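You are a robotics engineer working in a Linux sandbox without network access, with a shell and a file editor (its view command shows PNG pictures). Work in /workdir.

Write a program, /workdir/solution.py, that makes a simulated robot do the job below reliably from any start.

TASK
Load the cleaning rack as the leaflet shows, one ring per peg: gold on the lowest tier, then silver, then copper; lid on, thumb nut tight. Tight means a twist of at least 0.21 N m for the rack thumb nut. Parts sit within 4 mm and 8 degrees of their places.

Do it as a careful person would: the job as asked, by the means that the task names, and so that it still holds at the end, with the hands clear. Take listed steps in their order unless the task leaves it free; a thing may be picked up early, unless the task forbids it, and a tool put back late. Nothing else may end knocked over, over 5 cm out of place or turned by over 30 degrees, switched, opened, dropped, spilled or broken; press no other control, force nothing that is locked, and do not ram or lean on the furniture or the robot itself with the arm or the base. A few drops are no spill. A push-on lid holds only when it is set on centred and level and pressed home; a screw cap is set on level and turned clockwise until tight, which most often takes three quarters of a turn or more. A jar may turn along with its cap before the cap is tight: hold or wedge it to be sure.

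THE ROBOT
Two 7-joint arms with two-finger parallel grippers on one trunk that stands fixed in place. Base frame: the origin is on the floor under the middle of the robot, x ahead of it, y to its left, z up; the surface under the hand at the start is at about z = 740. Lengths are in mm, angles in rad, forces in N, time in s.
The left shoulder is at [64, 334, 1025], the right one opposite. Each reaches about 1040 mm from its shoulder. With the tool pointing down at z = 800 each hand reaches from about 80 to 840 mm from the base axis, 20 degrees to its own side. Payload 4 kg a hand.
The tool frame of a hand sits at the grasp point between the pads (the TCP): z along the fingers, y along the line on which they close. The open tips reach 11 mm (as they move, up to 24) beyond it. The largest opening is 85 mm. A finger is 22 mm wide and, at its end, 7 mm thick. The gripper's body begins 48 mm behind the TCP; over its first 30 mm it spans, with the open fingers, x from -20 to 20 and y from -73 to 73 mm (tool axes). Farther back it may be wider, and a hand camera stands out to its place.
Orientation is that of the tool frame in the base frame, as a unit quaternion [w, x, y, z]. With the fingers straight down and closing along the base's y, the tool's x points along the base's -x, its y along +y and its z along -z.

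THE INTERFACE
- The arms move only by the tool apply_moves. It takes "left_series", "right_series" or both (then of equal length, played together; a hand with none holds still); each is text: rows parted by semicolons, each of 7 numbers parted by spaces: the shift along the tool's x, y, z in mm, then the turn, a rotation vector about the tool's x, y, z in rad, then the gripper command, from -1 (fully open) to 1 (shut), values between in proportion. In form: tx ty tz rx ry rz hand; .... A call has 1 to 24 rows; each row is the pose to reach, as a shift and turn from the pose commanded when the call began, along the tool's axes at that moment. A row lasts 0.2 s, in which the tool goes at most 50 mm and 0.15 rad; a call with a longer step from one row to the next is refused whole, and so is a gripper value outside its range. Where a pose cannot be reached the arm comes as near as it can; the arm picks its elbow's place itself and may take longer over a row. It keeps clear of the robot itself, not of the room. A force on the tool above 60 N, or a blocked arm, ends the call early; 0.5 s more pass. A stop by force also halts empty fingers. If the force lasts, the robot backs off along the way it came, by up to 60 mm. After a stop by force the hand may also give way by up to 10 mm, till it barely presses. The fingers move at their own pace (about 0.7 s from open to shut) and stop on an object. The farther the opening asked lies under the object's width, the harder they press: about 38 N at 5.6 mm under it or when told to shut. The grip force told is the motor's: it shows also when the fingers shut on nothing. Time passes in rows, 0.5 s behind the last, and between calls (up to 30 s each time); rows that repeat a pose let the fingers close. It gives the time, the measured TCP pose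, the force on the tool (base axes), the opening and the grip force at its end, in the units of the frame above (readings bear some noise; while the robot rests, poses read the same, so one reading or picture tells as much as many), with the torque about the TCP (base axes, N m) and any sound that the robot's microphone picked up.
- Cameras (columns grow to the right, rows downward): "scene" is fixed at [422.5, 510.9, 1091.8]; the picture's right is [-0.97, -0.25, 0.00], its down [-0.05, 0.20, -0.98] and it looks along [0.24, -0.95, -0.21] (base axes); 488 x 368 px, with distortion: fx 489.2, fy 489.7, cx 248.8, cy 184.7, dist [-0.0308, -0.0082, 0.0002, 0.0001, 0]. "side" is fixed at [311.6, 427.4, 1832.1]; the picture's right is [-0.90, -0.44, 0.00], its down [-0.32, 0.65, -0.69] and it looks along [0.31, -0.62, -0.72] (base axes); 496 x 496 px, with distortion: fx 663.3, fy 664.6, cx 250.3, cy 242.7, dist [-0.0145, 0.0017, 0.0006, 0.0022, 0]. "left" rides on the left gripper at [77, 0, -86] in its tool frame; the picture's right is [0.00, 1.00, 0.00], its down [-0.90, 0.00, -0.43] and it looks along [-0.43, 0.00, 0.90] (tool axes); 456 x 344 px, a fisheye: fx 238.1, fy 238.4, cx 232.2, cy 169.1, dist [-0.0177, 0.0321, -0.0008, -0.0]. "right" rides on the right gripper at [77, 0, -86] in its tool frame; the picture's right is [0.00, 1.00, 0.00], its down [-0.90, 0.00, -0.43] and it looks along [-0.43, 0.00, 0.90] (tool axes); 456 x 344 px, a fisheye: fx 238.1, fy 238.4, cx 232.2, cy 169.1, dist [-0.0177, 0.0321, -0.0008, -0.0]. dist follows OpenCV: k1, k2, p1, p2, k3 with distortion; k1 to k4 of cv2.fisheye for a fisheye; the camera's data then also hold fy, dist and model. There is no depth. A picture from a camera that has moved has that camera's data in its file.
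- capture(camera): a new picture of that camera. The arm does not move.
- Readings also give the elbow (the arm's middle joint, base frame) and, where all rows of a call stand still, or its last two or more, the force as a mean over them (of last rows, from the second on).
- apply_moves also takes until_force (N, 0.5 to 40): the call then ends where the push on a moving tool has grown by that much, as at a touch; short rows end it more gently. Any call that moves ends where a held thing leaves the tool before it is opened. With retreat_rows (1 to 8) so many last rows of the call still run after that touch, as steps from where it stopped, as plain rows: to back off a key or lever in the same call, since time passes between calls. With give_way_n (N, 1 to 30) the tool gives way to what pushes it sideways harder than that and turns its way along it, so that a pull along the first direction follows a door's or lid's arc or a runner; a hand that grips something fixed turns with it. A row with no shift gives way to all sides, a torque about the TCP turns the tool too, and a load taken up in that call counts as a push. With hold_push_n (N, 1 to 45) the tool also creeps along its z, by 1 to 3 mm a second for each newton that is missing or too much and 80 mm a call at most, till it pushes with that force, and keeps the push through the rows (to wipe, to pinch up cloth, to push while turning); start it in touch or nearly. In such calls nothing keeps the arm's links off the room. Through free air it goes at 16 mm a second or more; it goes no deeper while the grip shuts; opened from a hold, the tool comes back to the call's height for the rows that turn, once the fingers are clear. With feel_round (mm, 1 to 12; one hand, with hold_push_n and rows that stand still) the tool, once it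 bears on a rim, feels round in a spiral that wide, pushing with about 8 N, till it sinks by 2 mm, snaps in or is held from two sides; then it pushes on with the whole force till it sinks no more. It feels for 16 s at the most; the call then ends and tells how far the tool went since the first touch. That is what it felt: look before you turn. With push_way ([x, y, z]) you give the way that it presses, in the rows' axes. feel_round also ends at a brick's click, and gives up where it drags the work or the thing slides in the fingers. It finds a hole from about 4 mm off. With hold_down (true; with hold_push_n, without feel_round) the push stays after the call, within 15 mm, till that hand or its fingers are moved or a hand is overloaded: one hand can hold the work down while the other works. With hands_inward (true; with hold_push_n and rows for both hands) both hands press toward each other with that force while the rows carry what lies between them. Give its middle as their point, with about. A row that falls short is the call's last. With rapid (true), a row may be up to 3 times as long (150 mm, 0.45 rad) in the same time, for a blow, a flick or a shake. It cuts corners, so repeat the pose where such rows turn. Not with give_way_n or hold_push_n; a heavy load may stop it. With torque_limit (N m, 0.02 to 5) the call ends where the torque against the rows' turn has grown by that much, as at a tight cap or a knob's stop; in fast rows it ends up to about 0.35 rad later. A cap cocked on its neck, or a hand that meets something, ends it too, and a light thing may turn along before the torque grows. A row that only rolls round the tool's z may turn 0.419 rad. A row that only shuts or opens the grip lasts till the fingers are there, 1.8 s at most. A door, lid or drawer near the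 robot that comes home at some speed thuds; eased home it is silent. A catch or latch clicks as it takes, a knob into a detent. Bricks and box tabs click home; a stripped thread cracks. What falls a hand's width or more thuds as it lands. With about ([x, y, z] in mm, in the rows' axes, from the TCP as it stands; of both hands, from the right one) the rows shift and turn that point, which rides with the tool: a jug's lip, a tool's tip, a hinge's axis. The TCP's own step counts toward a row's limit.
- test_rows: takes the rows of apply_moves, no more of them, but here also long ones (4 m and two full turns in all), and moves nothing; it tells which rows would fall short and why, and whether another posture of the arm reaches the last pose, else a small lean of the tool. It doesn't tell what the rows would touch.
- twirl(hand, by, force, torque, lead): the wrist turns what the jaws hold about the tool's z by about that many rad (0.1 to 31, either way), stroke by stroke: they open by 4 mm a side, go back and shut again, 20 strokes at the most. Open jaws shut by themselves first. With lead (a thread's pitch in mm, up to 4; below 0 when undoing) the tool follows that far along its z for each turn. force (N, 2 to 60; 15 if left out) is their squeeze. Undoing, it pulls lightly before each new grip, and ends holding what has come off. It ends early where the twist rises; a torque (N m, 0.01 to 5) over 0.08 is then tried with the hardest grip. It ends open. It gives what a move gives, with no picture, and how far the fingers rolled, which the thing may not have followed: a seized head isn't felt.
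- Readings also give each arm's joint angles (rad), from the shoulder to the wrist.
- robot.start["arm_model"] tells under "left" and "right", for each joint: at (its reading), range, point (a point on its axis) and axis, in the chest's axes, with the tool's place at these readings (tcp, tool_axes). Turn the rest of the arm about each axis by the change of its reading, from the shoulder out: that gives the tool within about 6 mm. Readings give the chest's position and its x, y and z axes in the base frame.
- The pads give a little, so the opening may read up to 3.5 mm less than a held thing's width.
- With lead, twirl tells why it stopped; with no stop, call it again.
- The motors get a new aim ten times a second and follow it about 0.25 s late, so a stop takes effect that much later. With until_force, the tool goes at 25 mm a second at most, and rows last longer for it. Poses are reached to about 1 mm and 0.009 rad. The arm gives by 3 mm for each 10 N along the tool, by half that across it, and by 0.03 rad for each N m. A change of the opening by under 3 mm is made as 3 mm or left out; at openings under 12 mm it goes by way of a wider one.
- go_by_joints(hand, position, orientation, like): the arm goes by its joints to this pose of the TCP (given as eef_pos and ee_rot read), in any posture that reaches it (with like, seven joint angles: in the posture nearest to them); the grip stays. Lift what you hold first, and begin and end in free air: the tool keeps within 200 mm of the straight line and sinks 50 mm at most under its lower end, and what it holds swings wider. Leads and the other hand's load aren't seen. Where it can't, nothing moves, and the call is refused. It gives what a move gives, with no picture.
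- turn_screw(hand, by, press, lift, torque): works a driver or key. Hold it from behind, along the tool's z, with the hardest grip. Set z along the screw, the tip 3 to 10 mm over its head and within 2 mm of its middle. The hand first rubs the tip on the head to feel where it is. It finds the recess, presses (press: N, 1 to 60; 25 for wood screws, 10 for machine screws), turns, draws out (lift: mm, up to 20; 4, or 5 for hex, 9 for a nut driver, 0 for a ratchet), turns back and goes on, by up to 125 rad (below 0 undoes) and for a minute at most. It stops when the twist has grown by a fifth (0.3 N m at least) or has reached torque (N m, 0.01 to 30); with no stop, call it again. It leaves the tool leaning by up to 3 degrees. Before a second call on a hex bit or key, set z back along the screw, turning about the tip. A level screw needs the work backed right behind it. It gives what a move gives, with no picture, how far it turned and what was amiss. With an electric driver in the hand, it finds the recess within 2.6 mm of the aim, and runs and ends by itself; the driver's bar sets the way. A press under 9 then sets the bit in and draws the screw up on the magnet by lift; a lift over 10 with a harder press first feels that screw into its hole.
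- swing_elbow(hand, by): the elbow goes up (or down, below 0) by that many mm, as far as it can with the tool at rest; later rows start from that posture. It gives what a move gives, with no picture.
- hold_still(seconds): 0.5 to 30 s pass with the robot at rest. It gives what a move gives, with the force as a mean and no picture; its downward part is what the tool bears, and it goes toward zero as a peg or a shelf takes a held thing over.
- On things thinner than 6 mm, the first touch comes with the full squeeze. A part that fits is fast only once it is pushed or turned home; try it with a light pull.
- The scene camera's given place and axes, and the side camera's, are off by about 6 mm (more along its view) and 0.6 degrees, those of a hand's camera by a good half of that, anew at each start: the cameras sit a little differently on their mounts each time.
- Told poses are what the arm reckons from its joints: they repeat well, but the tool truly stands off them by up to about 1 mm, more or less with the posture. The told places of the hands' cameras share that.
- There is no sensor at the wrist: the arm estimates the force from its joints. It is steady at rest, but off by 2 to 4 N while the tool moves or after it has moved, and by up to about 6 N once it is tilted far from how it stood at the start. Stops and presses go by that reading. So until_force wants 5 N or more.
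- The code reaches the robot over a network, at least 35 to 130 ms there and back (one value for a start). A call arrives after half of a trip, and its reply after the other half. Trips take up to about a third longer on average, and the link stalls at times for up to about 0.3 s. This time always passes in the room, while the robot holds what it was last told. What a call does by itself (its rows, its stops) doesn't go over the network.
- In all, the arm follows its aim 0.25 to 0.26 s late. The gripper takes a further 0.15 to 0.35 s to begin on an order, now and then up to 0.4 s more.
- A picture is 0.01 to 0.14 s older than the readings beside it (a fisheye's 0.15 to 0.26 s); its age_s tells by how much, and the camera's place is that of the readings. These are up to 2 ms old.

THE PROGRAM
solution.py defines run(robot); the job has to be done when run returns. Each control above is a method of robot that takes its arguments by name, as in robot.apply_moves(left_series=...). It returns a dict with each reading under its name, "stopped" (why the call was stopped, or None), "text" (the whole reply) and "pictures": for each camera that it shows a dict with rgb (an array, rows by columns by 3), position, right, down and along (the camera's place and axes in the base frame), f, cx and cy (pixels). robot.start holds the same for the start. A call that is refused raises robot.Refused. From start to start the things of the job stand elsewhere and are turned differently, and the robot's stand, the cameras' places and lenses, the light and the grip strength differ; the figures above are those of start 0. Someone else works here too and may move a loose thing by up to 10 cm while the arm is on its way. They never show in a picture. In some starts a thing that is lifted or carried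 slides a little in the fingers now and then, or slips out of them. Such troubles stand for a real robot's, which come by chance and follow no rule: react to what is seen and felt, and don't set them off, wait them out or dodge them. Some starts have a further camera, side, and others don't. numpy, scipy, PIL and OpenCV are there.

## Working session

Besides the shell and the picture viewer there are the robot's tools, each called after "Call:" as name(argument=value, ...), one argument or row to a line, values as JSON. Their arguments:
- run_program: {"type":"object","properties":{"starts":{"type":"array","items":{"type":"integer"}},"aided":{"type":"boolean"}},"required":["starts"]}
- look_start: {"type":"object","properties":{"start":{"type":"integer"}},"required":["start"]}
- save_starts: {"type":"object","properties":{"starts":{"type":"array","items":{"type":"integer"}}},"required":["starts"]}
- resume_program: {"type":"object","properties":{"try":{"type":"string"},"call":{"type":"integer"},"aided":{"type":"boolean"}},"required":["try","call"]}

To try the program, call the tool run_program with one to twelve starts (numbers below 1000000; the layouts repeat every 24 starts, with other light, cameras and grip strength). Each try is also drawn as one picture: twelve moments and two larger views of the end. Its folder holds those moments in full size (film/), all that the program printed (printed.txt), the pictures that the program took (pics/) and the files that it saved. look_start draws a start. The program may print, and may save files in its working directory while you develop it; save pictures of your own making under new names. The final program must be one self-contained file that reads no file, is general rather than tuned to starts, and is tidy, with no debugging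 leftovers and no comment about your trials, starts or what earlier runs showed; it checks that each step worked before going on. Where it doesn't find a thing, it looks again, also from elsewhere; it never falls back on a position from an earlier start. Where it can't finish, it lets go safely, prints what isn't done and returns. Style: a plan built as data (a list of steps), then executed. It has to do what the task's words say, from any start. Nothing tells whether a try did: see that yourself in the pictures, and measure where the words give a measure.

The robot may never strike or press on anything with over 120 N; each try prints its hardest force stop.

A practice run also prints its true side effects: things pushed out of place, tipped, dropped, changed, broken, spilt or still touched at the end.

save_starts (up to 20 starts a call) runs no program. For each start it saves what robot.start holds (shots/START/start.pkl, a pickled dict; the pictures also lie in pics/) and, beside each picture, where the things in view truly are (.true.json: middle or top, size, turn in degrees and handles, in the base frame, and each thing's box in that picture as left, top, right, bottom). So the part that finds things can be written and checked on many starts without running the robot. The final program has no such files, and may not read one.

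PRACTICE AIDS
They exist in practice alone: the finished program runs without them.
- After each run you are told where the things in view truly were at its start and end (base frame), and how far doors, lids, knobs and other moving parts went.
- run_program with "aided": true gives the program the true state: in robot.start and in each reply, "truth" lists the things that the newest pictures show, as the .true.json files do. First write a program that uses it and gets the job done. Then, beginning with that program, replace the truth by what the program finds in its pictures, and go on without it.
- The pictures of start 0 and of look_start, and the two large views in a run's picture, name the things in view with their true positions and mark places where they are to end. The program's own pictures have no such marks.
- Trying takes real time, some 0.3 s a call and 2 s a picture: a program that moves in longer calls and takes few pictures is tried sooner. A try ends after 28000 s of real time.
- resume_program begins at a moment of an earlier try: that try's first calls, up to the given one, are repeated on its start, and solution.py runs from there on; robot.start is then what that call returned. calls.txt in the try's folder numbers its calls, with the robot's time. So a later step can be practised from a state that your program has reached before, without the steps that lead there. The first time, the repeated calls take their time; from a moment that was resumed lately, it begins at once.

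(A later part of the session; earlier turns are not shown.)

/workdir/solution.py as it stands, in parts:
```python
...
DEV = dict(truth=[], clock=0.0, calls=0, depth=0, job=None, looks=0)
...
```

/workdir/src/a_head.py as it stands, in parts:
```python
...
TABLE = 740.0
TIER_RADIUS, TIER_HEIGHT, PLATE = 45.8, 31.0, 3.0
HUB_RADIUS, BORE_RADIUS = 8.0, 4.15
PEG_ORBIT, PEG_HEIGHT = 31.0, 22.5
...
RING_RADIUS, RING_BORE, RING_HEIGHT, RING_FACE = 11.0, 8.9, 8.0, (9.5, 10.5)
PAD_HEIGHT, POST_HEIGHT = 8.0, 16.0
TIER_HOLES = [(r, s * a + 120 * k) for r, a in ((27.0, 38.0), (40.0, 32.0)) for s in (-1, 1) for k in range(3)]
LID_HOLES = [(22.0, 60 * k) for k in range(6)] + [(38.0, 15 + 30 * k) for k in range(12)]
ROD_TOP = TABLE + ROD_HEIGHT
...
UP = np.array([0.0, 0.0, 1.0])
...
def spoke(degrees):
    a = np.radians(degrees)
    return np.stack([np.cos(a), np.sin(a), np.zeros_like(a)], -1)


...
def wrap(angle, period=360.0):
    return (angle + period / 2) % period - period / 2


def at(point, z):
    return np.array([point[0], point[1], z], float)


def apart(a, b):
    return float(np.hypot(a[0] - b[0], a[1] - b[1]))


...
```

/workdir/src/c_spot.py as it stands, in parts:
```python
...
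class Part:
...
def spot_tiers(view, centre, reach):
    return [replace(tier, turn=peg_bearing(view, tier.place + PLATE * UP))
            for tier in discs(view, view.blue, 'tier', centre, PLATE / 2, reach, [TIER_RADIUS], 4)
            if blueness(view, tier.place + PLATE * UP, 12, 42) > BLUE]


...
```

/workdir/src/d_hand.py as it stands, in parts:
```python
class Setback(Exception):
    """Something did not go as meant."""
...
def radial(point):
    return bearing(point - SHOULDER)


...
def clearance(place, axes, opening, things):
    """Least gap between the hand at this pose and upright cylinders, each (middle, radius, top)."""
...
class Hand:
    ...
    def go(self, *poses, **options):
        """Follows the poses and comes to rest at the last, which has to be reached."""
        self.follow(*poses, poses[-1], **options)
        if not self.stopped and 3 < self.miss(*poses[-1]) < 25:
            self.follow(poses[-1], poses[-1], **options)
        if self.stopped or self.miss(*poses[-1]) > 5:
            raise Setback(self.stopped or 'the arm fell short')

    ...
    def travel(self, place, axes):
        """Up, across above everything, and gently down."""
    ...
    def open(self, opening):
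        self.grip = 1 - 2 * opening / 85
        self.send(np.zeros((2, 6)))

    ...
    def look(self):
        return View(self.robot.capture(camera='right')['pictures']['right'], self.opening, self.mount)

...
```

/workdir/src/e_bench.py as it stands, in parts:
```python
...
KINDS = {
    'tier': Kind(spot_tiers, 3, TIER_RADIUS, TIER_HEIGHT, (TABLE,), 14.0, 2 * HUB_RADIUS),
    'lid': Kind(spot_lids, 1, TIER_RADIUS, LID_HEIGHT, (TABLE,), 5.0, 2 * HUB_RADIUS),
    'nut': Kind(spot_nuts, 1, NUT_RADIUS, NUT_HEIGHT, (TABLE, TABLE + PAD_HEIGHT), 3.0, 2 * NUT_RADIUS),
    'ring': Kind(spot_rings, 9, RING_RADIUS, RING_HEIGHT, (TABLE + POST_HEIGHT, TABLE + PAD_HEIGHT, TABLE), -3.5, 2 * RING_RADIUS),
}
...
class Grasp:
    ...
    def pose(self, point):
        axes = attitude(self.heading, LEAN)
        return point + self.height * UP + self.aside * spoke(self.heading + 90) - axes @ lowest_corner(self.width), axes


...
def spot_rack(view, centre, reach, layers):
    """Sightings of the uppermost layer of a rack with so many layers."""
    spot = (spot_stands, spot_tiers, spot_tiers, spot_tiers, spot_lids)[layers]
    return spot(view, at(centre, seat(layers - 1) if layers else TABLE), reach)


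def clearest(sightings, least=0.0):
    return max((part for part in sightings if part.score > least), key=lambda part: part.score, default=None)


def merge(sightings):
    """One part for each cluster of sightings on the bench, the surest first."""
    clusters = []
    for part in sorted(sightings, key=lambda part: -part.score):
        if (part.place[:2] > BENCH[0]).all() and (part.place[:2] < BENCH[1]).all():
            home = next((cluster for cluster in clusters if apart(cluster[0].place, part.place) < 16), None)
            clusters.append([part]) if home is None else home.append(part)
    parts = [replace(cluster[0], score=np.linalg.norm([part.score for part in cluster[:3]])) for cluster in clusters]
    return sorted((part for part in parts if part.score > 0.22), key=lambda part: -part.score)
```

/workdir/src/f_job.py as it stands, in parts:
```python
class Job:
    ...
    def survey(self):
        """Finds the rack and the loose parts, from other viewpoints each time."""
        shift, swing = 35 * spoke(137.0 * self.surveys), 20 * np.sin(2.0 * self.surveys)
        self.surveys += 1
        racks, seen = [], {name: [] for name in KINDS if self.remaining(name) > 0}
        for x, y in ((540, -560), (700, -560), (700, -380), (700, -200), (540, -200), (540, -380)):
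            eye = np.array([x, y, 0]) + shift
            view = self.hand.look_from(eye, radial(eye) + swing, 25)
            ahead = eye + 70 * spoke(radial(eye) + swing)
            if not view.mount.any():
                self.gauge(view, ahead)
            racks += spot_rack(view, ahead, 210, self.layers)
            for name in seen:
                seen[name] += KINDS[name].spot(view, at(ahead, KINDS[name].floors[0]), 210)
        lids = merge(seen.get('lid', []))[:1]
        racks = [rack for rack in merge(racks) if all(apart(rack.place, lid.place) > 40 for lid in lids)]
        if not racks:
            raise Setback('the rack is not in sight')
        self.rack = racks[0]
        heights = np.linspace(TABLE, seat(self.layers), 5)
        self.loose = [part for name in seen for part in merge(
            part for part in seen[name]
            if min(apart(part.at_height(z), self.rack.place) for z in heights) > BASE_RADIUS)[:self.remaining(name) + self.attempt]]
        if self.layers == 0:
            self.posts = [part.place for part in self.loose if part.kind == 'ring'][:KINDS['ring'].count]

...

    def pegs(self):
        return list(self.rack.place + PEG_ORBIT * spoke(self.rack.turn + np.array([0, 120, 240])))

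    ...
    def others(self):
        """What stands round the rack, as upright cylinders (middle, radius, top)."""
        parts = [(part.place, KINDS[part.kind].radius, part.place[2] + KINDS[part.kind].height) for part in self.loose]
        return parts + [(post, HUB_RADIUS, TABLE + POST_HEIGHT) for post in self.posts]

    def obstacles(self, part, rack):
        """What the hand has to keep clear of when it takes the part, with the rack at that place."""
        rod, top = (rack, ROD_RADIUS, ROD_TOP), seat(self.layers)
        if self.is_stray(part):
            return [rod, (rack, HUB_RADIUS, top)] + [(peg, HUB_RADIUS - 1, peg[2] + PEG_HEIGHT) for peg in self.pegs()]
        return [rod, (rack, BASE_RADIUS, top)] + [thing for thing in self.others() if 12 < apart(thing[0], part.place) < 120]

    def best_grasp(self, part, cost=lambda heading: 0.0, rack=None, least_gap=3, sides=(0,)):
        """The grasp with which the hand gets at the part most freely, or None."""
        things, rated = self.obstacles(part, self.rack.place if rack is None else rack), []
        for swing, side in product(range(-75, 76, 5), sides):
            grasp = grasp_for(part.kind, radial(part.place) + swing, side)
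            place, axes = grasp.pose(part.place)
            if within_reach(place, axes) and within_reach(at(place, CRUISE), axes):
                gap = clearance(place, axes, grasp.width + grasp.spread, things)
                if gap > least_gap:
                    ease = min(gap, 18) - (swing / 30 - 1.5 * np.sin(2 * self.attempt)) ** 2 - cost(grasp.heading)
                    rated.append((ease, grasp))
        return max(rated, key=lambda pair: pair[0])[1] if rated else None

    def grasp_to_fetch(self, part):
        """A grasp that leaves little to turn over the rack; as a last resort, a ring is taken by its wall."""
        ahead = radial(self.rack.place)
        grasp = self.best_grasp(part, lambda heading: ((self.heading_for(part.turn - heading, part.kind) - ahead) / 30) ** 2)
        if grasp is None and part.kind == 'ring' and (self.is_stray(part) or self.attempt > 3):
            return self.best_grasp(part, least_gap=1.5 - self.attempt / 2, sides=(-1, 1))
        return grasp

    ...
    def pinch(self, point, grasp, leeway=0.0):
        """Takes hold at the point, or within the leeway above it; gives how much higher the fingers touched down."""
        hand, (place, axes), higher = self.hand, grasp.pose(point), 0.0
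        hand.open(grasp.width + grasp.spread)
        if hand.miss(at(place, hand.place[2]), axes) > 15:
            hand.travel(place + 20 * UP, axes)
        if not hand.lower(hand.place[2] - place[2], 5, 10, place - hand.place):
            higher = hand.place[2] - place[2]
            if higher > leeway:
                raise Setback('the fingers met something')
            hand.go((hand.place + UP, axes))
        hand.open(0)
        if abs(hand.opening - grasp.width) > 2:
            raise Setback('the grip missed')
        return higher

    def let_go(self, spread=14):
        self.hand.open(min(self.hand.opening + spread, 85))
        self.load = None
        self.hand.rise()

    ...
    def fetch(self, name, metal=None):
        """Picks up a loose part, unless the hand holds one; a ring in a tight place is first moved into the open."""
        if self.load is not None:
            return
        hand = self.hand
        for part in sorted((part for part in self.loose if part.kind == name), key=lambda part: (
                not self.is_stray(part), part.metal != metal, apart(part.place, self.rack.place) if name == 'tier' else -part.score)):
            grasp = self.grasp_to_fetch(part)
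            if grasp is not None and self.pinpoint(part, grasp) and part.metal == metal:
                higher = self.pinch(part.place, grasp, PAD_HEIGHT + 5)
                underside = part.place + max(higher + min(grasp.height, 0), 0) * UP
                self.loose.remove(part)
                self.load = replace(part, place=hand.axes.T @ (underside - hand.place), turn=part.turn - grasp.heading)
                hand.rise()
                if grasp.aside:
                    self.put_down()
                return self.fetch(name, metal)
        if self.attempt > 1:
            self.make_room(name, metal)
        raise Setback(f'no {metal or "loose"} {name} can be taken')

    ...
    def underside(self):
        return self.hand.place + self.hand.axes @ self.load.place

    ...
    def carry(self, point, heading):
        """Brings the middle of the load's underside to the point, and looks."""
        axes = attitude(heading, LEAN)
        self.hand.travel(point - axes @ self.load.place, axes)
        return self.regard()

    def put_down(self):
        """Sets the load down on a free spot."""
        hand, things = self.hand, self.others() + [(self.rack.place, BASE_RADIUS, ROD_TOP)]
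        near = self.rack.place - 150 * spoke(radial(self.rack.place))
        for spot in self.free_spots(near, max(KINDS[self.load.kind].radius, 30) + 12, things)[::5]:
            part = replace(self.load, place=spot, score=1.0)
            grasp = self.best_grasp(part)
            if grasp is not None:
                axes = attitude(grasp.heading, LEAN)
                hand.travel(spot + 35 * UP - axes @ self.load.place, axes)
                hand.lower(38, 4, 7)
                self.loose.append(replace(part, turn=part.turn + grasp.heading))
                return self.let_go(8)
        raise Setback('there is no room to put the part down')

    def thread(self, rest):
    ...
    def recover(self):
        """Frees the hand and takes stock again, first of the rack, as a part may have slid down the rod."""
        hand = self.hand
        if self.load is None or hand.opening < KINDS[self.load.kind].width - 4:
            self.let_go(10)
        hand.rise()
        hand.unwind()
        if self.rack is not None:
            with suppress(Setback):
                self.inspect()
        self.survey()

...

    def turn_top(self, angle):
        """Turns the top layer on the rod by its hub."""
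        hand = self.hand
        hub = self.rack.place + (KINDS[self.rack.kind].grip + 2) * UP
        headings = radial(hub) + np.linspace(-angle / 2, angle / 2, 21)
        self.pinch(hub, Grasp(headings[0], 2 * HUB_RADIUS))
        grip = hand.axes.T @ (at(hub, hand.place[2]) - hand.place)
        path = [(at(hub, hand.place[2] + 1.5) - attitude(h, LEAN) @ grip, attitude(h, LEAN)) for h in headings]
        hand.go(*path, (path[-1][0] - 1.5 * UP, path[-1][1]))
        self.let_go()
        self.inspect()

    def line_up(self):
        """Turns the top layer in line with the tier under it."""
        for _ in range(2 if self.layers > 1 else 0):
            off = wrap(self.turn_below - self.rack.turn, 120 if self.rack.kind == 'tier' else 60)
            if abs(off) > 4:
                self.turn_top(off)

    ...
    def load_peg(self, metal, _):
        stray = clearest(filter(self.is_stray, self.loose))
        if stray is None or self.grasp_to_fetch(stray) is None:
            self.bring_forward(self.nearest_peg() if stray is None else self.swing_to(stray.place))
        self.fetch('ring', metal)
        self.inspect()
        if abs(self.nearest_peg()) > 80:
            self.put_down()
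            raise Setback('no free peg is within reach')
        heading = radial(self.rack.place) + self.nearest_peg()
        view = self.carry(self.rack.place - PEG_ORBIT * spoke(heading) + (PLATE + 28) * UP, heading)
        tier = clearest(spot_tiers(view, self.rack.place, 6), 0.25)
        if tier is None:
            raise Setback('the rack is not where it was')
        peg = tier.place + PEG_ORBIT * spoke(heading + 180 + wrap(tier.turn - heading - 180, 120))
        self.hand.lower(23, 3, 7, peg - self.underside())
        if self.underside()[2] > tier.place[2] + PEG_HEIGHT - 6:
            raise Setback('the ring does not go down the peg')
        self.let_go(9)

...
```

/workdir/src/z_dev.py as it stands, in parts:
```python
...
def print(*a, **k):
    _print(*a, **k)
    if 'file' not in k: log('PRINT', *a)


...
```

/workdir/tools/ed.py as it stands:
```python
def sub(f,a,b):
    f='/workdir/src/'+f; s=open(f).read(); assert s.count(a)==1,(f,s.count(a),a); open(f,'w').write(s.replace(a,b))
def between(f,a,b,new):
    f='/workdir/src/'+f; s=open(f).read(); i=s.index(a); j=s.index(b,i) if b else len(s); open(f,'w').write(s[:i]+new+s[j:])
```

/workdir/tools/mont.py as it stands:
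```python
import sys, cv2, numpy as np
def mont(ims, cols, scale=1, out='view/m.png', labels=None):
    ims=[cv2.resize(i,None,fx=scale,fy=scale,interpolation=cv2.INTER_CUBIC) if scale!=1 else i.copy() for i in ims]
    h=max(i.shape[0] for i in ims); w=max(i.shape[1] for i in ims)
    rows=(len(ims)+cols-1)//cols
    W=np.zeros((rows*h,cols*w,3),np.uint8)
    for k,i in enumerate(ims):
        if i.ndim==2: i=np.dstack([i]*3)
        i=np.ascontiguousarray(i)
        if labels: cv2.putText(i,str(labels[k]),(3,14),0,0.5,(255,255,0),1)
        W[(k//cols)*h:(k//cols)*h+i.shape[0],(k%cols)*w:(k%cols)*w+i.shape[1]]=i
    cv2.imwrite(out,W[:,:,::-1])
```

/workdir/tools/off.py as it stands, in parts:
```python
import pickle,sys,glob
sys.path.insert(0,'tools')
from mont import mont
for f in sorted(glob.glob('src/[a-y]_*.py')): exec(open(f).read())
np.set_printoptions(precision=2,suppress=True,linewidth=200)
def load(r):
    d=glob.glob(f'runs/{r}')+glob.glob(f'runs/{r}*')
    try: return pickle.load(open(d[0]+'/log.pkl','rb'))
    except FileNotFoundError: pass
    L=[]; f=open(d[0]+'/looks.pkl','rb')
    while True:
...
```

View /workdir/view/m.png

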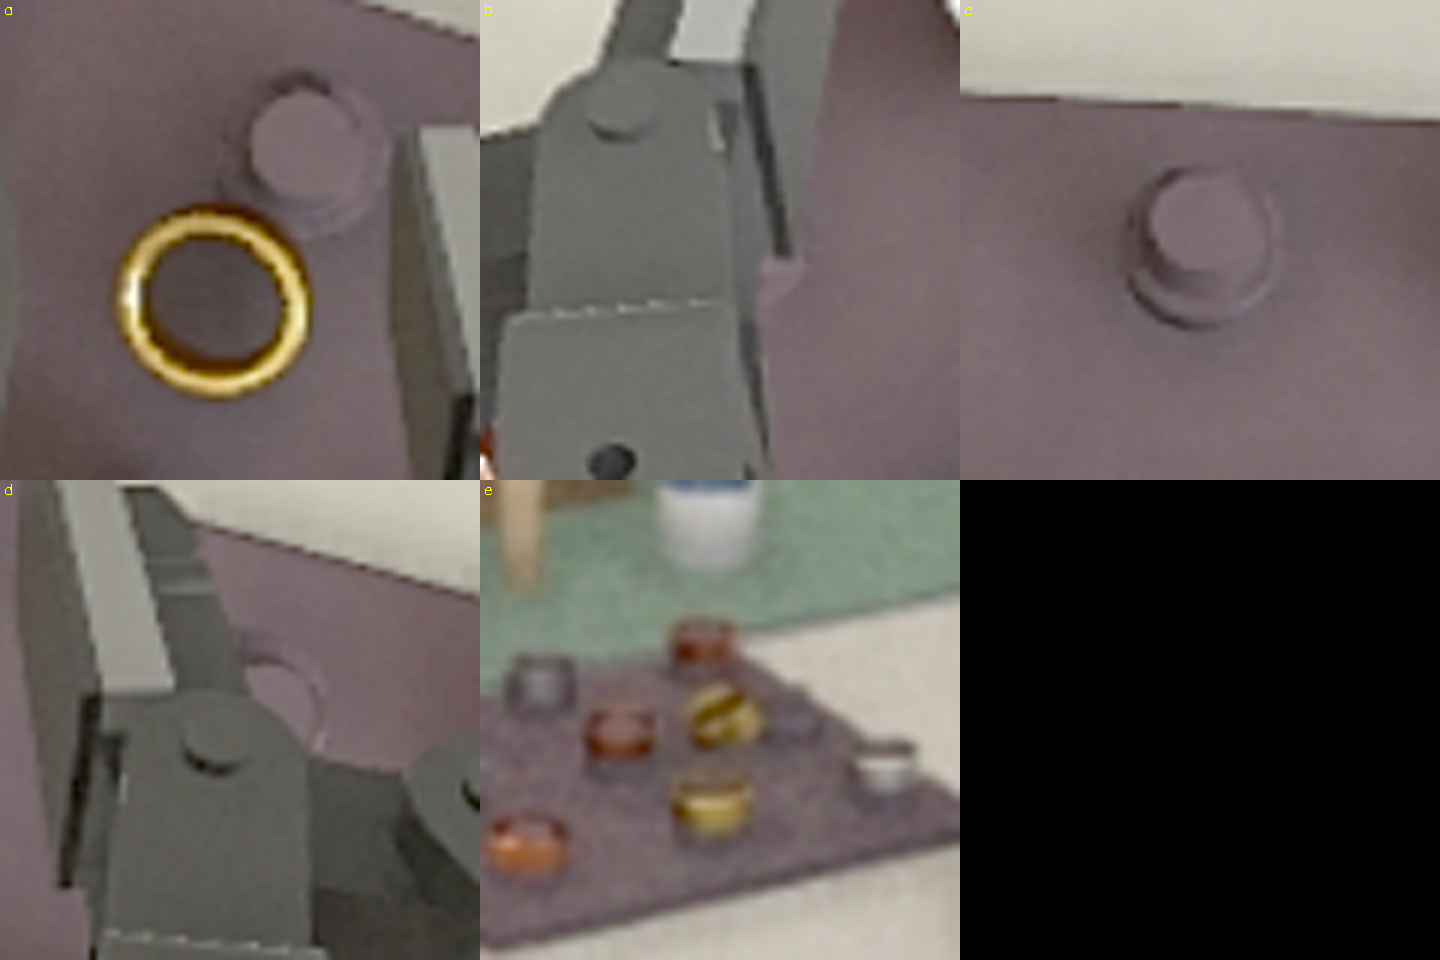

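```bash
cd /workdir; python3 - <<'E'
exec(open('/workdir/tools/ed.py').read())
sub('a_head.py', "PAD_HEIGHT, POST_HEIGHT = 8.0, 16.0\n", "PAD_HEIGHT, POST_HEIGHT = 8.0, 16.0\nPOST_STEPS = [(10.0, TABLE + POST_HEIGHT), (6.5, TABLE + POST_HEIGHT + RING_HEIGHT)]  # radius and top of shoulder and pin\n")
sub('e_bench.py', "def merge(sightings):", '''def posts_under(rings):
    """The pad's three by three posts if the rings show that grid, though one may lie beside its post."""
    if len(rings) == 9:
        xs, ys = (np.median(np.sort(values).reshape(3, 3), 1) for values in np.array(rings).T[:2])
        grid = [np.array([x, y, TABLE]) for x, y in product(xs, ys)]
        if sum(apart(post, ring) < 6 for post, ring in product(grid, rings)) >= 7:
            return grid
    return rings


def merge(sightings):''')
sub('f_job.py', "self.posts = [part.place for part in self.loose if part.kind == 'ring'][:KINDS['ring'].count]", "self.posts = posts_under([part.place for part in self.loose if part.kind == 'ring'][:KINDS['ring'].count])")
sub('f_job.py', "return parts + [(post, HUB_RADIUS, TABLE + POST_HEIGHT) for post in self.posts]", "return parts + [(post, *step) for post, step in product(self.posts, POST_STEPS)]")
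sub('f_job.py', """                gap = clearance(place, axes, grasp.width + grasp.spread, things)
""", """                gap = min(clearance(place, axes, grasp.width + spread, things) for spread in (0, grasp.spread))
""")
sub('f_job.py', """        hand.open(0)
        if abs(hand.opening - grasp.width) > 2:
            raise Setback('the grip missed')
        return higher
""", """        before = hand.place
        hand.open(0)
        if abs(hand.opening - grasp.width) > 2:
            raise Setback('the grip missed')
        if apart(hand.place, before) > 3 + self.attempt:
            raise Setback('a finger caught on something')
        return higher
""")
sub('f_job.py', '''        """Picks up a loose part, unless the hand holds one; a ring in a tight place is first moved into the open."""
        if self.load is not None:
            return
        hand = self.hand
''', '''        """Picks up a loose part, unless the hand holds one well; a ring held by its wall or its faces is taken anew."""
        hand = self.hand
        if self.load is not None:
            if hand.opening > KINDS[name].width - 4:
                return
            self.put_down()
''')
sub('f_job.py', """                if grasp.aside:
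                    self.put_down()
                return self.fetch(name, metal)""", """                return self.fetch(name, metal)""")
sub('f_job.py', "if self.load is None or hand.opening < KINDS[self.load.kind].width - 4:", "if self.load is None or hand.opening < 1:")
sub('f_job.py', """                self.loose.append(replace(part, turn=part.turn + grasp.heading))
                return self.let_go(8)
        raise Setback('there is no room to put the part down')
""", '''                if part.kind == 'ring' and abs(hand.opening - RING_HEIGHT) < 1.5:
                    part.place = self.topple()
                self.loose.append(replace(part, turn=part.turn + grasp.heading))
                return self.let_go(8)
        raise Setback('there is no room to put the part down')

    def topple(self):
        """Pushes over a ring that stands on its edge between the fingers; gives where it comes to lie."""
        hand, foot = self.hand, at(self.underside(), TABLE)
        hand.open(40)
        raised, aside = hand.place + 10 * UP, hand.axes[:, 1]
        hand.go((raised, hand.axes), (raised + 26 * aside, hand.axes), step=3)
        return foot + (RING_RADIUS + RING_HEIGHT / 2) * aside
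''')
between('f_job.py', "    def turn_top(self, angle):", "        grip = hand.axes.T", '''    def turn_top(self, angle):
        """Turns the top layer on the rod by its hub, which is sighted from close by so as not to drag the rack."""
        hand, kind = self.hand, KINDS[self.rack.kind]
        headings = radial(self.rack.place) + np.linspace(-angle / 2, angle / 2, 21)
        grasp = Grasp(headings[0], 2 * HUB_RADIUS, kind.grip + 2)
        hub = self.look_over(self.rack, grasp, self.rack.place[2], 6)
        self.pinch(hub, grasp)
''')
E
grep -n "def pinpoint" -A16 src/f_job.py
```

```text
216:    def pinpoint(self, part, grasp):
217-        """Looks at a loose part from just above it with the hand open; tells whether it is there."""
218-        hand, floors = self.hand, self.floors(part)
219-        hand.grip = 1 - 2 * (KINDS[part.kind].width + 14) / 85
220-        if not self.is_stray(part) and not self.is_real(part):
221-            return False
222-        hand.travel(*replace(grasp, aside=0.0).pose(at(part.place, floors[0] + 34)))
223-        seen = self.sight(hand.look(), part, 10)
224-        if seen is None:
225-            return False
226-        z = seen.place[2] + seen.higher
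227-        z = floors[0] if -3.5 < z - floors[0] < 5 else max(z - PAD_HEIGHT, min(floors))  # if unsure, feel for the floor
228-        part.place, part.turn, part.metal = seen.at_height(z), seen.turn, seen.metal
229-        return True
230-
231-    def fetch(self, name, metal=None):
232-        """Picks up a loose part, unless the hand holds one well; a ring held by its wall or its faces is taken anew."""
```

```bash
cd /workdir; python3 - <<'E'
exec(open('/workdir/tools/ed.py').read())
between('f_job.py', "    def turn_top(self, angle):", "        grip = hand.axes.T", '''    def turn_top(self, angle):
        """Turns the top layer on the rod by its hub, which is sighted from close by so as not to drag the rack."""
        hand, headings = self.hand, radial(self.rack.place) + np.linspace(-angle / 2, angle / 2, 21)
        grasp = Grasp(headings[0], 2 * HUB_RADIUS, KINDS[self.rack.kind].grip + 2)
        hand.open(grasp.width + grasp.spread)
        hand.travel(*grasp.pose(self.rack.place + 20 * UP))
        hub = self.top_in(hand.look()).place
        self.pinch(hub, grasp)
''')
sub('f_job.py', """        view = self.carry(self.rack.place - PEG_ORBIT * spoke(heading) + (PLATE + 28) * UP, heading)
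        tier = clearest(spot_tiers(view, self.rack.place, 6), 0.25)
        if tier is None:
            raise Setback('the rack is not where it was')
""", """        tier = self.top_in(self.carry(self.rack.place - PEG_ORBIT * spoke(heading) + (PLATE + 28) * UP, heading))
""")
sub('f_job.py', "    def pegs(self):", '''    def top_in(self, view):
        """The rack's top layer as a close view shows it."""
        top = clearest(spot_rack(view, self.rack.place, 6, self.layers), 0.25)
        if top is None:
            raise Setback('the rack is not where it was')
        return top

    def pegs(self):''')
sub('f_job.py', "            if abs(off) > 4:", "            if abs(off) > 3:")
E
cat > tools/t31.py <<'E'
"""grasp chosen for each ring with the state of a run's step"""
exec(open('tools/off.py').read())
for r in sys.argv[1:]:
    f=open(f'runs/{r}/states.pkl','rb')
    while True:
        st=pickle.load(f)
        if st[0]=='gold ring 1 on its peg': break
    j=Job.__new__(Job)
    for k,v in st[2].items(): setattr(j,k,[Part(**p) for p in v] if k=='loose' else Part(**v) if isinstance(v,dict) else v)
    old=j.posts; j.posts=posts_under(old); out=[]
    for p in j.loose:
        g=j.grasp_to_fetch(p)
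        if g is None: out.append((p.metal or p.kind,p.place[:2].round(),None)); continue
        pl,ax=g.pose(p.place); th=j.obstacles(p,j.rack.place)
        out.append('%s %d,%d s%.0f g%.1f'%((p.metal or p.kind)[:2],*p.place[:2],wrap(g.heading-radial(p.place)),min(clearance(pl,ax,g.width+s,th) for s in (0,14))))
    print(r,len(old),'grid' if j.posts is not old else 'NOGRID',' | '.join(map(str,out)))
E
time python3 tools/t31.py 044_start3004 037_start1012 044_start3000 044_start3002 044_start3018 044_start3022
```

```text
044_start3004 9 grid ti 539,-540 s-30 g218.0 | ti 820,-495 s0 g60.5 | li 539,-311 s15 g73.4 | nu 551,-194 s0 g21.6 | si 641,-180 s35 g14.3 | go 695,-232 s-5 g13.9 | si 696,-128 s30 g12.5 | si 750,-232 s-50 g15.3 | go 729,-175 s-25 g5.4 | go 640,-126 s-20 g14.4 | co 751,-128 s25 g14.4 | co 697,-179 s-5 g8.2 | co 638,-231 s40 g14.3
037_start1012 9 grid ti 688,-444 s-15 g75.1 | ti 540,-538 s-30 g217.9 | li 538,-310 s10 g74.4 | nu 551,-193 s0 g21.8 | si 640,-178 s30 g13.1 | si 749,-231 s-50 g14.9 | go 695,-231 s-5 g13.7 | go 639,-125 s-20 g14.2 | si 695,-126 s-20 g12.8 | co 695,-178 s-5 g8.9 | go 728,-174 s-25 g6.0 | co 639,-230 s-10 g13.0 | co 750,-126 s25 g15.0
044_start3000 9 grid ti 702,-545 s-10 g80.6 | ti 576,-580 s-15 g183.8 | li 632,-383 s5 g57.2 | nu 566,-273 s0 g42.4 | si 638,-230 s-10 g12.0 | go 638,-179 s-20 g12.5 | si 693,-179 s-15 g12.8 | go 748,-231 s-10 g11.9 | go 694,-283 s0 g12.8 | si 747,-283 s0 g12.6 | co 638,-282 s0 g12.6 | co 693,-231 s-10 g12.0 | co 748,-179 s-15 g13.3
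044_start3002 9 grid ti 689,-505 s-15 g69.0 | ti 556,-466 s-10 g151.2 | li 569,-322 s-5 g58.3 | nu 556,-204 s0 g28.5 | si 640,-178 s35 g13.3 | go 640,-126 s-25 g12.8 | co 695,-178 s35 g12.3 | si 750,-230 s-10 g11.1 | co 751,-126 s30 g13.3 | go 749,-177 s-10 g12.1 | co 641,-231 s-5 g13.8 | go 696,-229 s-5 g12.7 | si 695,-127 s30 g12.5
044_start3018 9 grid ti 704,-594 s-5 g65.7 | ti 562,-561 s25 g166.7 | li 555,-415 s-10 g79.4 | nu 531,-262 s0 g76.5 | si 695,-226 s-15 g13.2 | go 694,-330 s5 g12.5 | si 749,-330 s5 g12.7 | si 639,-278 s-5 g12.1 | go 639,-226 s40 g14.1 | go 749,-278 s-5 g11.8 | co 694,-279 s-5 g12.2 | co 639,-330 s5 g13.0 | co 749,-227 s-10 g12.7
044_start3022 9 grid ti 683,-508 s-15 g80.3 | ti 555,-510 s-25 g169.9 | li 587,-378 s5 g120.6 | nu 534,-200 s0 g73.2 | si 641,-180 s35 g13.3 | go 696,-233 s-5 g12.2 | si 751,-233 s-5 g12.3 | go 751,-181 s-15 g12.0 | go 641,-129 s30 g13.5 | si 696,-127 s-20 g14.8 | co 697,-181 s-15 g12.1 | co 641,-233 s-5 g13.3 | co 751,-129 s-20 g13.7
real	0m15.615s
user	0m14.206s
sys	0m1.403s
```

```bash
cd /workdir; UNTIL='tier 1 in line' python3 tools/build.py resume 044_start3004 'gold ring 2 on its peg'; cat >> solution.py <<'E'
_R = RESUME
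def RESUME(job):
    _R(job); job.posts = posts_under(job.posts); DEV['calls'] = 102; job.hand.grip = 1.0
    p = min(job.loose, key=lambda p: apart(p.place, [730, -176])); job.loose.remove(p)
    job.load = replace(p, place=np.array([-9.6, 0.0, 21.0]))
E
sed -n 100,105p runs/044_start3004/calls.txt | cut -c1-160
```

```text
call 87
resume 1276 lines
100 182.0 s capture
101 185.1 s apply_moves
102 191.3 s apply_moves
103 191.3 s capture
104 193.0 s apply_moves
105 195.6 s apply_moves
```

Call:
resume_program(
  try="044_start3004",
  call=102,
  aided=true,
)

```text
start 3004: the program ran to its end; ended at 450 s after 126 calls; force stops 0; side effects: none; picture: runs/045_start3004/film.png
truly, at the start (base frame, mm): cleaning rack stand middle [782.0, -315.0, 807.0], turned 100.0 degrees; peg tier middle [539.0, -540.0, 756.0], turned 131.0 degrees; plain gold ring middle [640.0, -128.0, 760.0], turned -90.0 degrees; plain gold ring middle [695.0, -232.0, 760.0], turned -90.0 degrees; plain gold ring middle [730.0, -176.0, 756.0], turned -93.0 degrees; peg tier middle [687.0, -446.0, 756.0], turned -72.0 degrees; plain silver ring middle [640.0, -180.0, 760.0], turned -90.0 degrees; plain silver ring middle [695.0, -128.0, 760.0], turned -90.0 degrees; plain silver ring middle [750.0, -232.0, 760.0], turned -90.0 degrees; peg tier middle [820.0, -495.0, 756.0], turned -40.0 degrees; plain copper ring middle [640.0, -232.0, 760.0], turned -90.0 degrees; plain copper ring middle [695.0, -180.0, 760.0], turned -90.0 degrees; plain copper ring middle [750.0, -128.0, 760.0], turned -90.0 degrees; rack lid middle [538.0, -312.0, 749.0], turned -62.0 degrees; rack thumb nut middle [551.0, -196.0, 749.0], turned 115.0 degrees; transformer cover middle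 [565.0, -670.0, 766.0], turned -90.0 degrees
truly, at the end (base frame, mm): cleaning rack stand middle [783.0, -314.0, 807.0], turned 100.0 degrees; peg tier middle [539.0, -540.0, 756.0], turned 131.0 degrees; plain gold ring middle [815.0, -313.0, 759.0], turned 92.0 degrees; plain gold ring middle [767.0, -288.0, 759.0], turned -153.0 degrees; plain gold ring middle [768.0, -340.0, 759.0], turned -138.0 degrees; peg tier middle [783.0, -314.0, 767.0], turned -150.0 degrees; plain silver ring middle [640.0, -180.0, 760.0], turned -90.0 degrees; plain silver ring middle [695.0, -128.0, 760.0], turned -90.0 degrees; plain silver ring middle [750.0, -232.0, 760.0], turned -90.0 degrees; peg tier middle [820.0, -495.0, 756.0], turned -40.0 degrees; plain copper ring middle [640.0, -232.0, 760.0], turned -90.0 degrees; plain copper ring middle [695.0, -180.0, 760.0], turned -90.0 degrees; plain copper ring middle [750.0, -128.0, 760.0], turned -90.0 degrees; rack lid middle [538.0, -312.0, 749.0], turned -62.0 degrees; rack thumb nut middle [551.0, -196.0, 749.0], turned 115.0 degrees; transformer cover middle [565.0, -670.0, 766.0], turned -90.0 degrees
gold ring 3 on its peg: not yet (no gold ring can be taken)
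The rack is loaded and the nut took 0.00 N m.
```

```bash
cd /workdir; cut -c1-190 runs/045_start3004/out.txt | grep -v " sight " | head -50; grep -E "put_down" runs/045_start3004/moves.txt | cut -c1-170
```

```text
    0 #102 == gold ring 2 on its peg
  205 #106   lower  38 False z 770.10
  213 #110  put_down
  223 #112   unwind [ -5.  16.  -2. 103.  -1.  37.   4.]
  232 #117  pinpoint True gold[ 641.1 -127.6  756. ] 1.02 h0.6 t0 e[1.1 0.4 0. ] swing -19.92 
  236 #119   lower [0.1 0.5] 33.66 True z 778.60
  238 #120  pinch 22.10 
  241 #123  inspect L 1 tier[ 784.1 -315.2  752. ] 0.96 h1.5 t1 e[ 1.1 -0.2  0. ] rod [-1.  -0.3] e [ 1.  -0.5] free 2 nut False
  251 #126  regard gold[ 767.6 -286.8  782.5] 1.02 h0.6 t59 e[0.6 1.2 0.5] hold [-10.8  -1.2  20.4] tilt 0
  254 #127  lower [-0.2 -0.7] 23 True z 782.00
  260 #131 inspect L 1 tier[ 783.5 -314.4  752. ] 0.93 h1.1 t1 e[0.5 0.6 0. ] rod [-0.1 -0.8] e [ 1.4 -0.2] free 1 nut False
  260 #131 == gold ring 3 on its peg
  273 #137    lower [ 1.1 -0.3] 20.58 True z 793.50
  274 #138   pinch 16.00 
  288 #145   inspect L 1 tier[ 783.9 -313.1  752. ] 0.86 h1.4 t0 e[0.9 0.9 0. ] rod [-0.6 -0.7] e [0.3 0.2] free 1 nut False
  288 #145  turn_top
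  298 #150  pinpoint False gold[ 627.  -330.9  748. ] 1.00 h-4.0 t-3 swing -10.20 
  311 #156  pinpoint True silver[ 641.2 -179.7  756. ] 1.31 h2.8 t0 e[1.2 0.3 0. ] swing 34.88 
  323 #162  pinpoint True silver[ 696.  -127.9  756. ] 1.16 h3.8 t0 e[1.  0.1 0. ] swing 29.94 
  336 #168  pinpoint True silver[ 750.7 -231.4  756. ] 1.09 h3.2 t0 e[0.7 0.6 0. ] swing -50.09 
  348 #174  pinpoint True copper[ 751.3 -127.6  756. ] 0.92 h4.0 t0 e[1.3 0.4 0. ] swing 24.94 
  360 #180  pinpoint True copper[ 696.5 -180.2  756. ] 0.79 h-26.6 t0 e[ 1.5 -0.2  0. ] swing -9.95 
  372 #186  pinpoint True copper[ 641.  -231.8  756. ] 0.71 h-16.2 t0 e[1.  0.2 0. ] swing 50.04 
  372 #186 PRINT gold ring 3 on its peg: not yet (no gold ring can be taken)
  384 #190  unwind [ -3.  16.   1. 103.  -3.  36.   5.]
  386 #192  inspect L 1 tier[ 784.6 -313.2  752. ] 0.85 h2.9 t0 e[1.6 0.8 0. ] rod [-0.7 -0.2] e [0.8 0.6] free 1 nut False
  403 #204  survey rack tier[ 783.3 -312.6  752. ] 1.41 h0.2 t-0 e[0.3 1.4 0. ] ((tier, 821, -495, 1.40), (tier, 540, -539, 1.30), (lid, 539, -311, 1.30), (lid, 752, -222, 0.30), (nut, 552, 
  403 #204 recover
  406 #206 inspect L 1 tier[ 784.3 -312.9  752. ] 0.86 h1.7 t0 e[1.3 1.1 0. ] rod [-0.8 -0.9] e [0.6 0.2] free 1 nut False
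  417 #211  pinpoint True gold[ 605.2 -380.9  740. ] 0.66 h20.1 t0 e[0.2 0.1 0. ] swing 45.87 
  421 #213   lower [ 5.  -2.4] 50.26 False z 764.60
  424 #215  pinch 22.10 touched 2.5
  428 #218  inspect L 1 tier[ 784.1 -312.8  752. ] 0.89 h1.2 t0 e[1.1 1.2 0. ] rod [0. 0.] e [1.1 1.2] free 1 nut False
  439 #221  regard gold[ 770.  -342.3  783.3] 0.66 h20.1 t-60 e[-0.  -0.3  0.3] hold [-11.6   0.5  23.4] tilt 0
  441 #222  lower [-1.2  2.1] 23 True z 785.00
  447 #226 inspect L 1 tier[ 784.4 -312.6  752. ] 0.84 h1.6 t0 e[1.4 1.4 0. ] rod [0. 0.] e [1.4 1.4] free 0 nut False
  447 #226 == tier 1 in line
  450 #228 PRINT The rack is loaded and the nut took 0.00 N m.
  450 #228 END looks 34 cpu 11.80
 193.0 #103 put_down n 5 [ 760.6 -284.6  945.6] h -63 l 40 q [ 17  53  -6  54  47  71 -95] f [1.4 0.3 1. ] mz -0.2 w 8.0 43.8   
 195.5 #104 put_down n 10 [ 627.4 -318.   944.4] h -5 l 40 q [ -2  23  -8 116  74   8 -78] f [1.  0.2 1.5] mz -0.1 w 8.0 43.5   
 202.2 #105 put_down n 11 [ 627.1 -317.2  798.2] h -5 l 40 q [ -18   47  -31  121  140   34 -135] f [0.  1.4 0.4] mz -0.16 w 8.0 43.7 {'until_force': 12}  
 205.2 #106 put_down n 12 [ 627.5 -317.5  770.1] h -5 l 40 q [ -18   52  -31  121  144   38 -138] f [0.2 2.3 1.2] mz -0.18 w 8.0 43.5 {'until_force': 7} stopped in row 12
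 206.5 #107 put_down n 2 [ 627.6 -317.4  770.2] h -5 l 40 q [ -18   52  -30  121  143   37 -137] f [0.8 0.4 0.3] mz -0.07 w 40.3 0.2   
 209.9 #108 put_down n 14 [ 625.6 -343.   780.3] h -2 l 40 q [ -22   50  -31  121  145   35 -136] f [-0.8  2.8  0.7] mz -0.49 w 40.3 0.1   
 211.3 #109 put_down n 2 [ 625.1 -343.   780.1] h -2 l 40 q [ -22   50  -31  121  145   35 -136] f [-0.3  1.4  0. ] mz -0.23 w 48.3 0.0   
 213.4 #110 put_down n 6 [ 625.5 -343.   945.1] h -2 l 40 q [  14   22   19  116  114   -6 -118] f [-0.2 -0.8  0.2] mz -0.15 w 48.3 0.0   
```

```bash
cd /workdir; UNTIL='tier 1 in line' python3 tools/build.py
```

```text
dev 1267 lines
```

Call:
run_program(
  starts=[3004,3028,3052,3076,3100],
  aided=true,
)

```text
start 3004: the program ran to its end; ended at 285 s after 144 calls; force stops 0; side effects: none; picture: runs/046_start3004/film.png
truly, at the start (base frame, mm): cleaning rack stand middle [782.0, -315.0, 807.0], turned 100.0 degrees; peg tier middle [539.0, -540.0, 756.0], turned 131.0 degrees; plain gold ring middle [640.0, -128.0, 760.0], turned -90.0 degrees; plain gold ring middle [695.0, -232.0, 760.0], turned -90.0 degrees; plain gold ring middle [730.0, -176.0, 756.0], turned -93.0 degrees; peg tier middle [687.0, -446.0, 756.0], turned -72.0 degrees; plain silver ring middle [640.0, -180.0, 760.0], turned -90.0 degrees; plain silver ring middle [695.0, -128.0, 760.0], turned -90.0 degrees; plain silver ring middle [750.0, -232.0, 760.0], turned -90.0 degrees; peg tier middle [820.0, -495.0, 756.0], turned -40.0 degrees; plain copper ring middle [640.0, -232.0, 760.0], turned -90.0 degrees; plain copper ring middle [695.0, -180.0, 760.0], turned -90.0 degrees; plain copper ring middle [750.0, -128.0, 760.0], turned -90.0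 degrees; rack lid middle [538.0, -312.0, 749.0], turned -62.0 degrees; rack thumb nut middle [551.0, -196.0, 749.0], turned 115.0 degrees; transformer cover middle [565.0, -670.0, 766.0], turned -90.0 degrees
truly, at the end (base frame, mm): cleaning rack stand middle [784.0, -314.0, 807.0], turned 100.0 degrees; peg tier middle [539.0, -540.0, 756.0], turned 131.0 degrees; plain gold ring middle [768.0, -287.0, 759.0], turned 163.0 degrees; plain gold ring middle [771.0, -341.0, 759.0], turned -32.0 degrees; plain gold ring middle [816.0, -313.0, 759.0], turned 94.0 degrees; peg tier middle [784.0, -313.0, 767.0], turned 92.0 degrees; plain silver ring middle [640.0, -180.0, 760.0], turned -90.0 degrees; plain silver ring middle [695.0, -128.0, 760.0], turned -90.0 degrees; plain silver ring middle [750.0, -232.0, 760.0], turned -90.0 degrees; peg tier middle [820.0, -495.0, 756.0], turned -40.0 degrees; plain copper ring middle [640.0, -232.0, 760.0], turned -90.0 degrees; plain copper ring middle [695.0, -180.0, 760.0], turned -90.0 degrees; plain copper ring middle [750.0, -128.0, 760.0], turned -90.0 degrees; rack lid middle [538.0, -312.0, 749.0], turned -62.0 degrees; rack thumb nut middle [551.0, -196.0, 749.0], turned 115.0 degrees; transformer cover middle [565.0, -670.0, 766.0], turned -90.0 degrees
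The rack is loaded and the nut took 0.00 N m.

start 3028: the program ran to its end; ended at 270 s after 139 calls; force stops 0; side effects: none; picture: runs/046_start3028/film.png
truly, at the start (base frame, mm): cleaning rack stand middle [782.0, -315.0, 807.0], turned 100.0 degrees; peg tier middle [539.0, -540.0, 756.0], turned 131.0 degrees; plain gold ring middle [640.0, -128.0, 760.0], turned -90.0 degrees; plain gold ring middle [695.0, -232.0, 760.0], turned -90.0 degrees; plain gold ring middle [730.0, -176.0, 756.0], turned -93.0 degrees; peg tier middle [687.0, -446.0, 756.0], turned -72.0 degrees; plain silver ring middle [640.0, -180.0, 760.0], turned -90.0 degrees; plain silver ring middle [695.0, -128.0, 760.0], turned -90.0 degrees; plain silver ring middle [750.0, -232.0, 760.0], turned -90.0 degrees; peg tier middle [820.0, -495.0, 756.0], turned -40.0 degrees; plain copper ring middle [640.0, -232.0, 760.0], turned -90.0 degrees; plain copper ring middle [695.0, -180.0, 760.0], turned -90.0 degrees; plain copper ring middle [750.0, -128.0, 760.0], turned -90.0 degrees; rack lid middle [538.0, -312.0, 749.0], turned -62.0 degrees; rack thumb nut middle [551.0, -196.0, 749.0], turned 115.0 degrees; rouge bar middle [585.0, -15.0, 767.0], turned -96.0 degrees
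truly, at the end (base frame, mm): cleaning rack stand middle [784.0, -317.0, 807.0], turned 100.0 degrees; peg tier middle [539.0, -540.0, 756.0], turned 131.0 degrees; plain gold ring middle [767.0, -290.0, 759.0], turned -141.0 degrees; plain gold ring middle [816.0, -316.0, 759.0], turned 85.0 degrees; plain gold ring middle [769.0, -344.0, 759.0], turned -14.0 degrees; peg tier middle [784.0, -317.0, 767.0], turned -148.0 degrees; plain silver ring middle [640.0, -180.0, 760.0], turned -90.0 degrees; plain silver ring middle [695.0, -128.0, 760.0], turned -90.0 degrees; plain silver ring middle [750.0, -232.0, 760.0], turned -90.0 degrees; peg tier middle [820.0, -495.0, 756.0], turned -40.0 degrees; plain copper ring middle [640.0, -232.0, 760.0], turned -90.0 degrees; plain copper ring middle [695.0, -180.0, 760.0], turned -90.0 degrees; plain copper ring middle [750.0, -128.0, 760.0], turned -90.0 degrees; rack lid middle [538.0, -312.0, 749.0], turned -62.0 degrees; rack thumb nut middle [551.0, -196.0, 749.0], turned 115.0 degrees; transformer cover middle [565.0, -670.0, 766.0], turned -90.0 degrees
The rack is loaded and the nut took 0.00 N m.

start 3052: the program ran to its end; ended at 286 s after 141 calls; force stops 0; side effects: none; picture: runs/046_start3052/film.png
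truly, at the start (base frame, mm): cleaning rack stand middle [782.0, -315.0, 807.0], turned 100.0 degrees; peg tier middle [539.0, -540.0, 756.0], turned 131.0 degrees; plain gold ring middle [640.0, -128.0, 760.0], turned -90.0 degrees; plain gold ring middle [695.0, -232.0, 760.0], turned -90.0 degrees; plain gold ring middle [730.0, -176.0, 756.0], turned -93.0 degrees; peg tier middle [687.0, -446.0, 756.0], turned -72.0 degrees; plain silver ring middle [640.0, -180.0, 760.0], turned -90.0 degrees; plain silver ring middle [695.0, -128.0, 760.0], turned -90.0 degrees; plain silver ring middle [750.0, -232.0, 760.0], turned -90.0 degrees; peg tier middle [820.0, -495.0, 756.0], turned -40.0 degrees; plain copper ring middle [640.0, -232.0, 760.0], turned -90.0 degrees; plain copper ring middle [695.0, -180.0, 760.0], turned -90.0 degrees; plain copper ring middle [750.0, -128.0, 760.0], turned -90.0 degrees; rack lid middle [538.0, -312.0, 749.0], turned -62.0 degrees; rack thumb nut middle [551.0, -196.0, 749.0], turned 115.0 degrees; rouge bar middle [585.0, -15.0, 767.0], turned -96.0 degrees
truly, at the end (base frame, mm): cleaning rack stand middle [782.0, -314.0, 807.0], turned 100.0 degrees; peg tier middle [539.0, -540.0, 756.0], turned 131.0 degrees; plain gold ring middle [814.0, -312.0, 759.0], turned 103.0 degrees; plain gold ring middle [769.0, -343.0, 759.0], turned -29.0 degrees; plain gold ring middle [765.0, -290.0, 759.0], turned -132.0 degrees; peg tier middle [782.0, -314.0, 767.0], turned 95.0 degrees; plain silver ring middle [640.0, -180.0, 760.0], turned -90.0 degrees; plain silver ring middle [695.0, -128.0, 760.0], turned -90.0 degrees; plain silver ring middle [750.0, -232.0, 760.0], turned -90.0 degrees; peg tier middle [820.0, -495.0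, 756.0], turned -40.0 degrees; plain copper ring middle [640.0, -232.0, 760.0], turned -90.0 degrees; plain copper ring middle [695.0, -180.0, 760.0], turned -90.0 degrees; plain copper ring middle [750.0, -128.0, 760.0], turned -90.0 degrees; rack lid middle [538.0, -312.0, 749.0], turned -62.0 degrees; rack thumb nut middle [551.0, -196.0, 749.0], turned 115.0 degrees; transformer cover middle [565.0, -670.0, 766.0], turned -90.0 degrees
The rack is loaded and the nut took 0.00 N m.

start 3076: the program ran to its end; ended at 328 s after 159 calls; force stops 0; side effects: none; picture: runs/046_start3076/film.png
truly, at the start (base frame, mm): cleaning rack stand middle [782.0, -315.0, 807.0], turned 100.0 degrees; peg tier middle [539.0, -540.0, 756.0], turned 131.0 degrees; plain gold ring middle [640.0, -128.0, 760.0], turned -90.0 degrees; plain gold ring middle [695.0, -232.0, 760.0], turned -90.0 degrees; plain gold ring middle [730.0, -176.0, 756.0], turned -93.0 degrees; peg tier middle [687.0, -446.0, 756.0], turned -72.0 degrees; plain silver ring middle [640.0, -180.0, 760.0], turned -90.0 degrees; plain silver ring middle [695.0, -128.0, 760.0], turned -90.0 degrees; plain silver ring middle [750.0, -232.0, 760.0], turned -90.0 degrees; peg tier middle [820.0, -495.0, 756.0], turned -40.0 degrees; plain copper ring middle [640.0, -232.0, 760.0], turned -90.0 degrees; plain copper ring middle [695.0, -180.0, 760.0], turned -90.0 degrees; plain copper ring middle [750.0, -128.0, 760.0], turned -90.0 degrees; rack lid middle [538.0, -312.0, 749.0], turned -62.0 degrees; rack thumb nut middle [551.0, -196.0, 749.0], turned 115.0 degrees; rouge bar middle [585.0, -15.0, 767.0], turned -96.0 degrees
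truly, at the end (base frame, mm): cleaning rack stand middle [782.0, -315.0, 807.0], turned 100.0 degrees; peg tier middle [539.0, -540.0, 756.0], turned 131.0 degrees; plain gold ring middle [768.0, -344.0, 759.0], turned -75.0 degrees; plain gold ring middle [814.0, -315.0, 759.0], turned 89.0 degrees; plain gold ring middle [765.0, -290.0, 759.0], turned -134.0 degrees; peg tier middle [782.0, -316.0, 767.0], turned 93.0 degrees; plain silver ring middle [640.0, -180.0, 760.0], turned -90.0 degrees; plain silver ring middle [695.0, -128.0, 760.0], turned -90.0 degrees; plain silver ring middle [750.0, -232.0, 760.0], turned -90.0 degrees; peg tier middle [820.0, -495.0, 756.0], turned -40.0 degrees; plain copper ring middle [640.0, -232.0, 760.0], turned -90.0 degrees; plain copper ring middle [695.0, -180.0, 760.0], turned -90.0 degrees; plain copper ring middle [750.0, -128.0, 760.0], turned -90.0 degrees; rack lid middle [538.0, -312.0, 749.0], turned -62.0 degrees; rack thumb nut middle [551.0, -196.0, 749.0], turned 115.0 degrees; transformer cover middle [565.0, -670.0, 766.0], turned -90.0 degrees
The rack is loaded and the nut took 0.00 N m.

start 3100: the program ran to its end; ended at 273 s after 139 calls; force stops 0; side effects: none; picture: runs/046_start3100/film.png
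truly, at the start (base frame, mm): cleaning rack stand middle [782.0, -315.0, 807.0], turned 100.0 degrees; peg tier middle [539.0, -540.0, 756.0], turned 131.0 degrees; plain gold ring middle [640.0, -128.0, 760.0], turned -90.0 degrees; plain gold ring middle [695.0, -232.0, 760.0], turned -90.0 degrees; plain gold ring middle [730.0, -176.0, 756.0], turned -93.0 degrees; peg tier middle [687.0, -446.0, 756.0], turned -72.0 degrees; plain silver ring middle [640.0, -180.0, 760.0], turned -90.0 degrees; plain silver ring middle [695.0, -128.0, 760.0], turned -90.0 degrees; plain silver ring middle [750.0, -232.0, 760.0], turned -90.0 degrees; peg tier middle [820.0, -495.0, 756.0], turned -40.0 degrees; plain copper ring middle [640.0, -232.0, 760.0], turned -90.0 degrees; plain copper ring middle [695.0, -180.0, 760.0], turned -90.0 degrees; plain copper ring middle [750.0, -128.0, 760.0], turned -90.0 degrees; rack lid middle [538.0, -312.0, 749.0], turned -62.0 degrees; rack thumb nut middle [551.0, -196.0, 749.0], turned 115.0 degrees; rouge bar middle [585.0, -15.0, 767.0], turned -96.0 degrees
truly, at the end (base frame, mm): cleaning rack stand middle [782.0, -315.0, 807.0], turned 100.0 degrees; peg tier middle [539.0, -540.0, 756.0], turned 131.0 degrees; plain gold ring middle [813.0, -312.0, 759.0], turned 45.0 degrees; plain gold ring middle [766.0, -288.0, 759.0], turned -150.0 degrees; plain gold ring middle [768.0, -341.0, 759.0], turned -15.0 degrees; peg tier middle [782.0, -314.0, 767.0], turned -148.0 degrees; plain silver ring middle [640.0, -180.0, 760.0], turned -90.0 degrees; plain silver ring middle [695.0, -128.0, 760.0], turned -90.0 degrees; plain silver ring middle [750.0, -232.0, 760.0], turned -90.0 degrees; peg tier middle [820.0, -495.0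, 756.0], turned -40.0 degrees; plain copper ring middle [640.0, -232.0, 760.0], turned -90.0 degrees; plain copper ring middle [695.0, -180.0, 760.0], turned -90.0 degrees; plain copper ring middle [750.0, -128.0, 760.0], turned -90.0 degrees; rack lid middle [538.0, -312.0, 749.0], turned -62.0 degrees; rack thumb nut middle [551.0, -196.0, 749.0], turned 115.0 degrees; transformer cover middle [565.0, -670.0, 766.0], turned -90.0 degrees
The rack is loaded and the nut took 0.00 N m.
```

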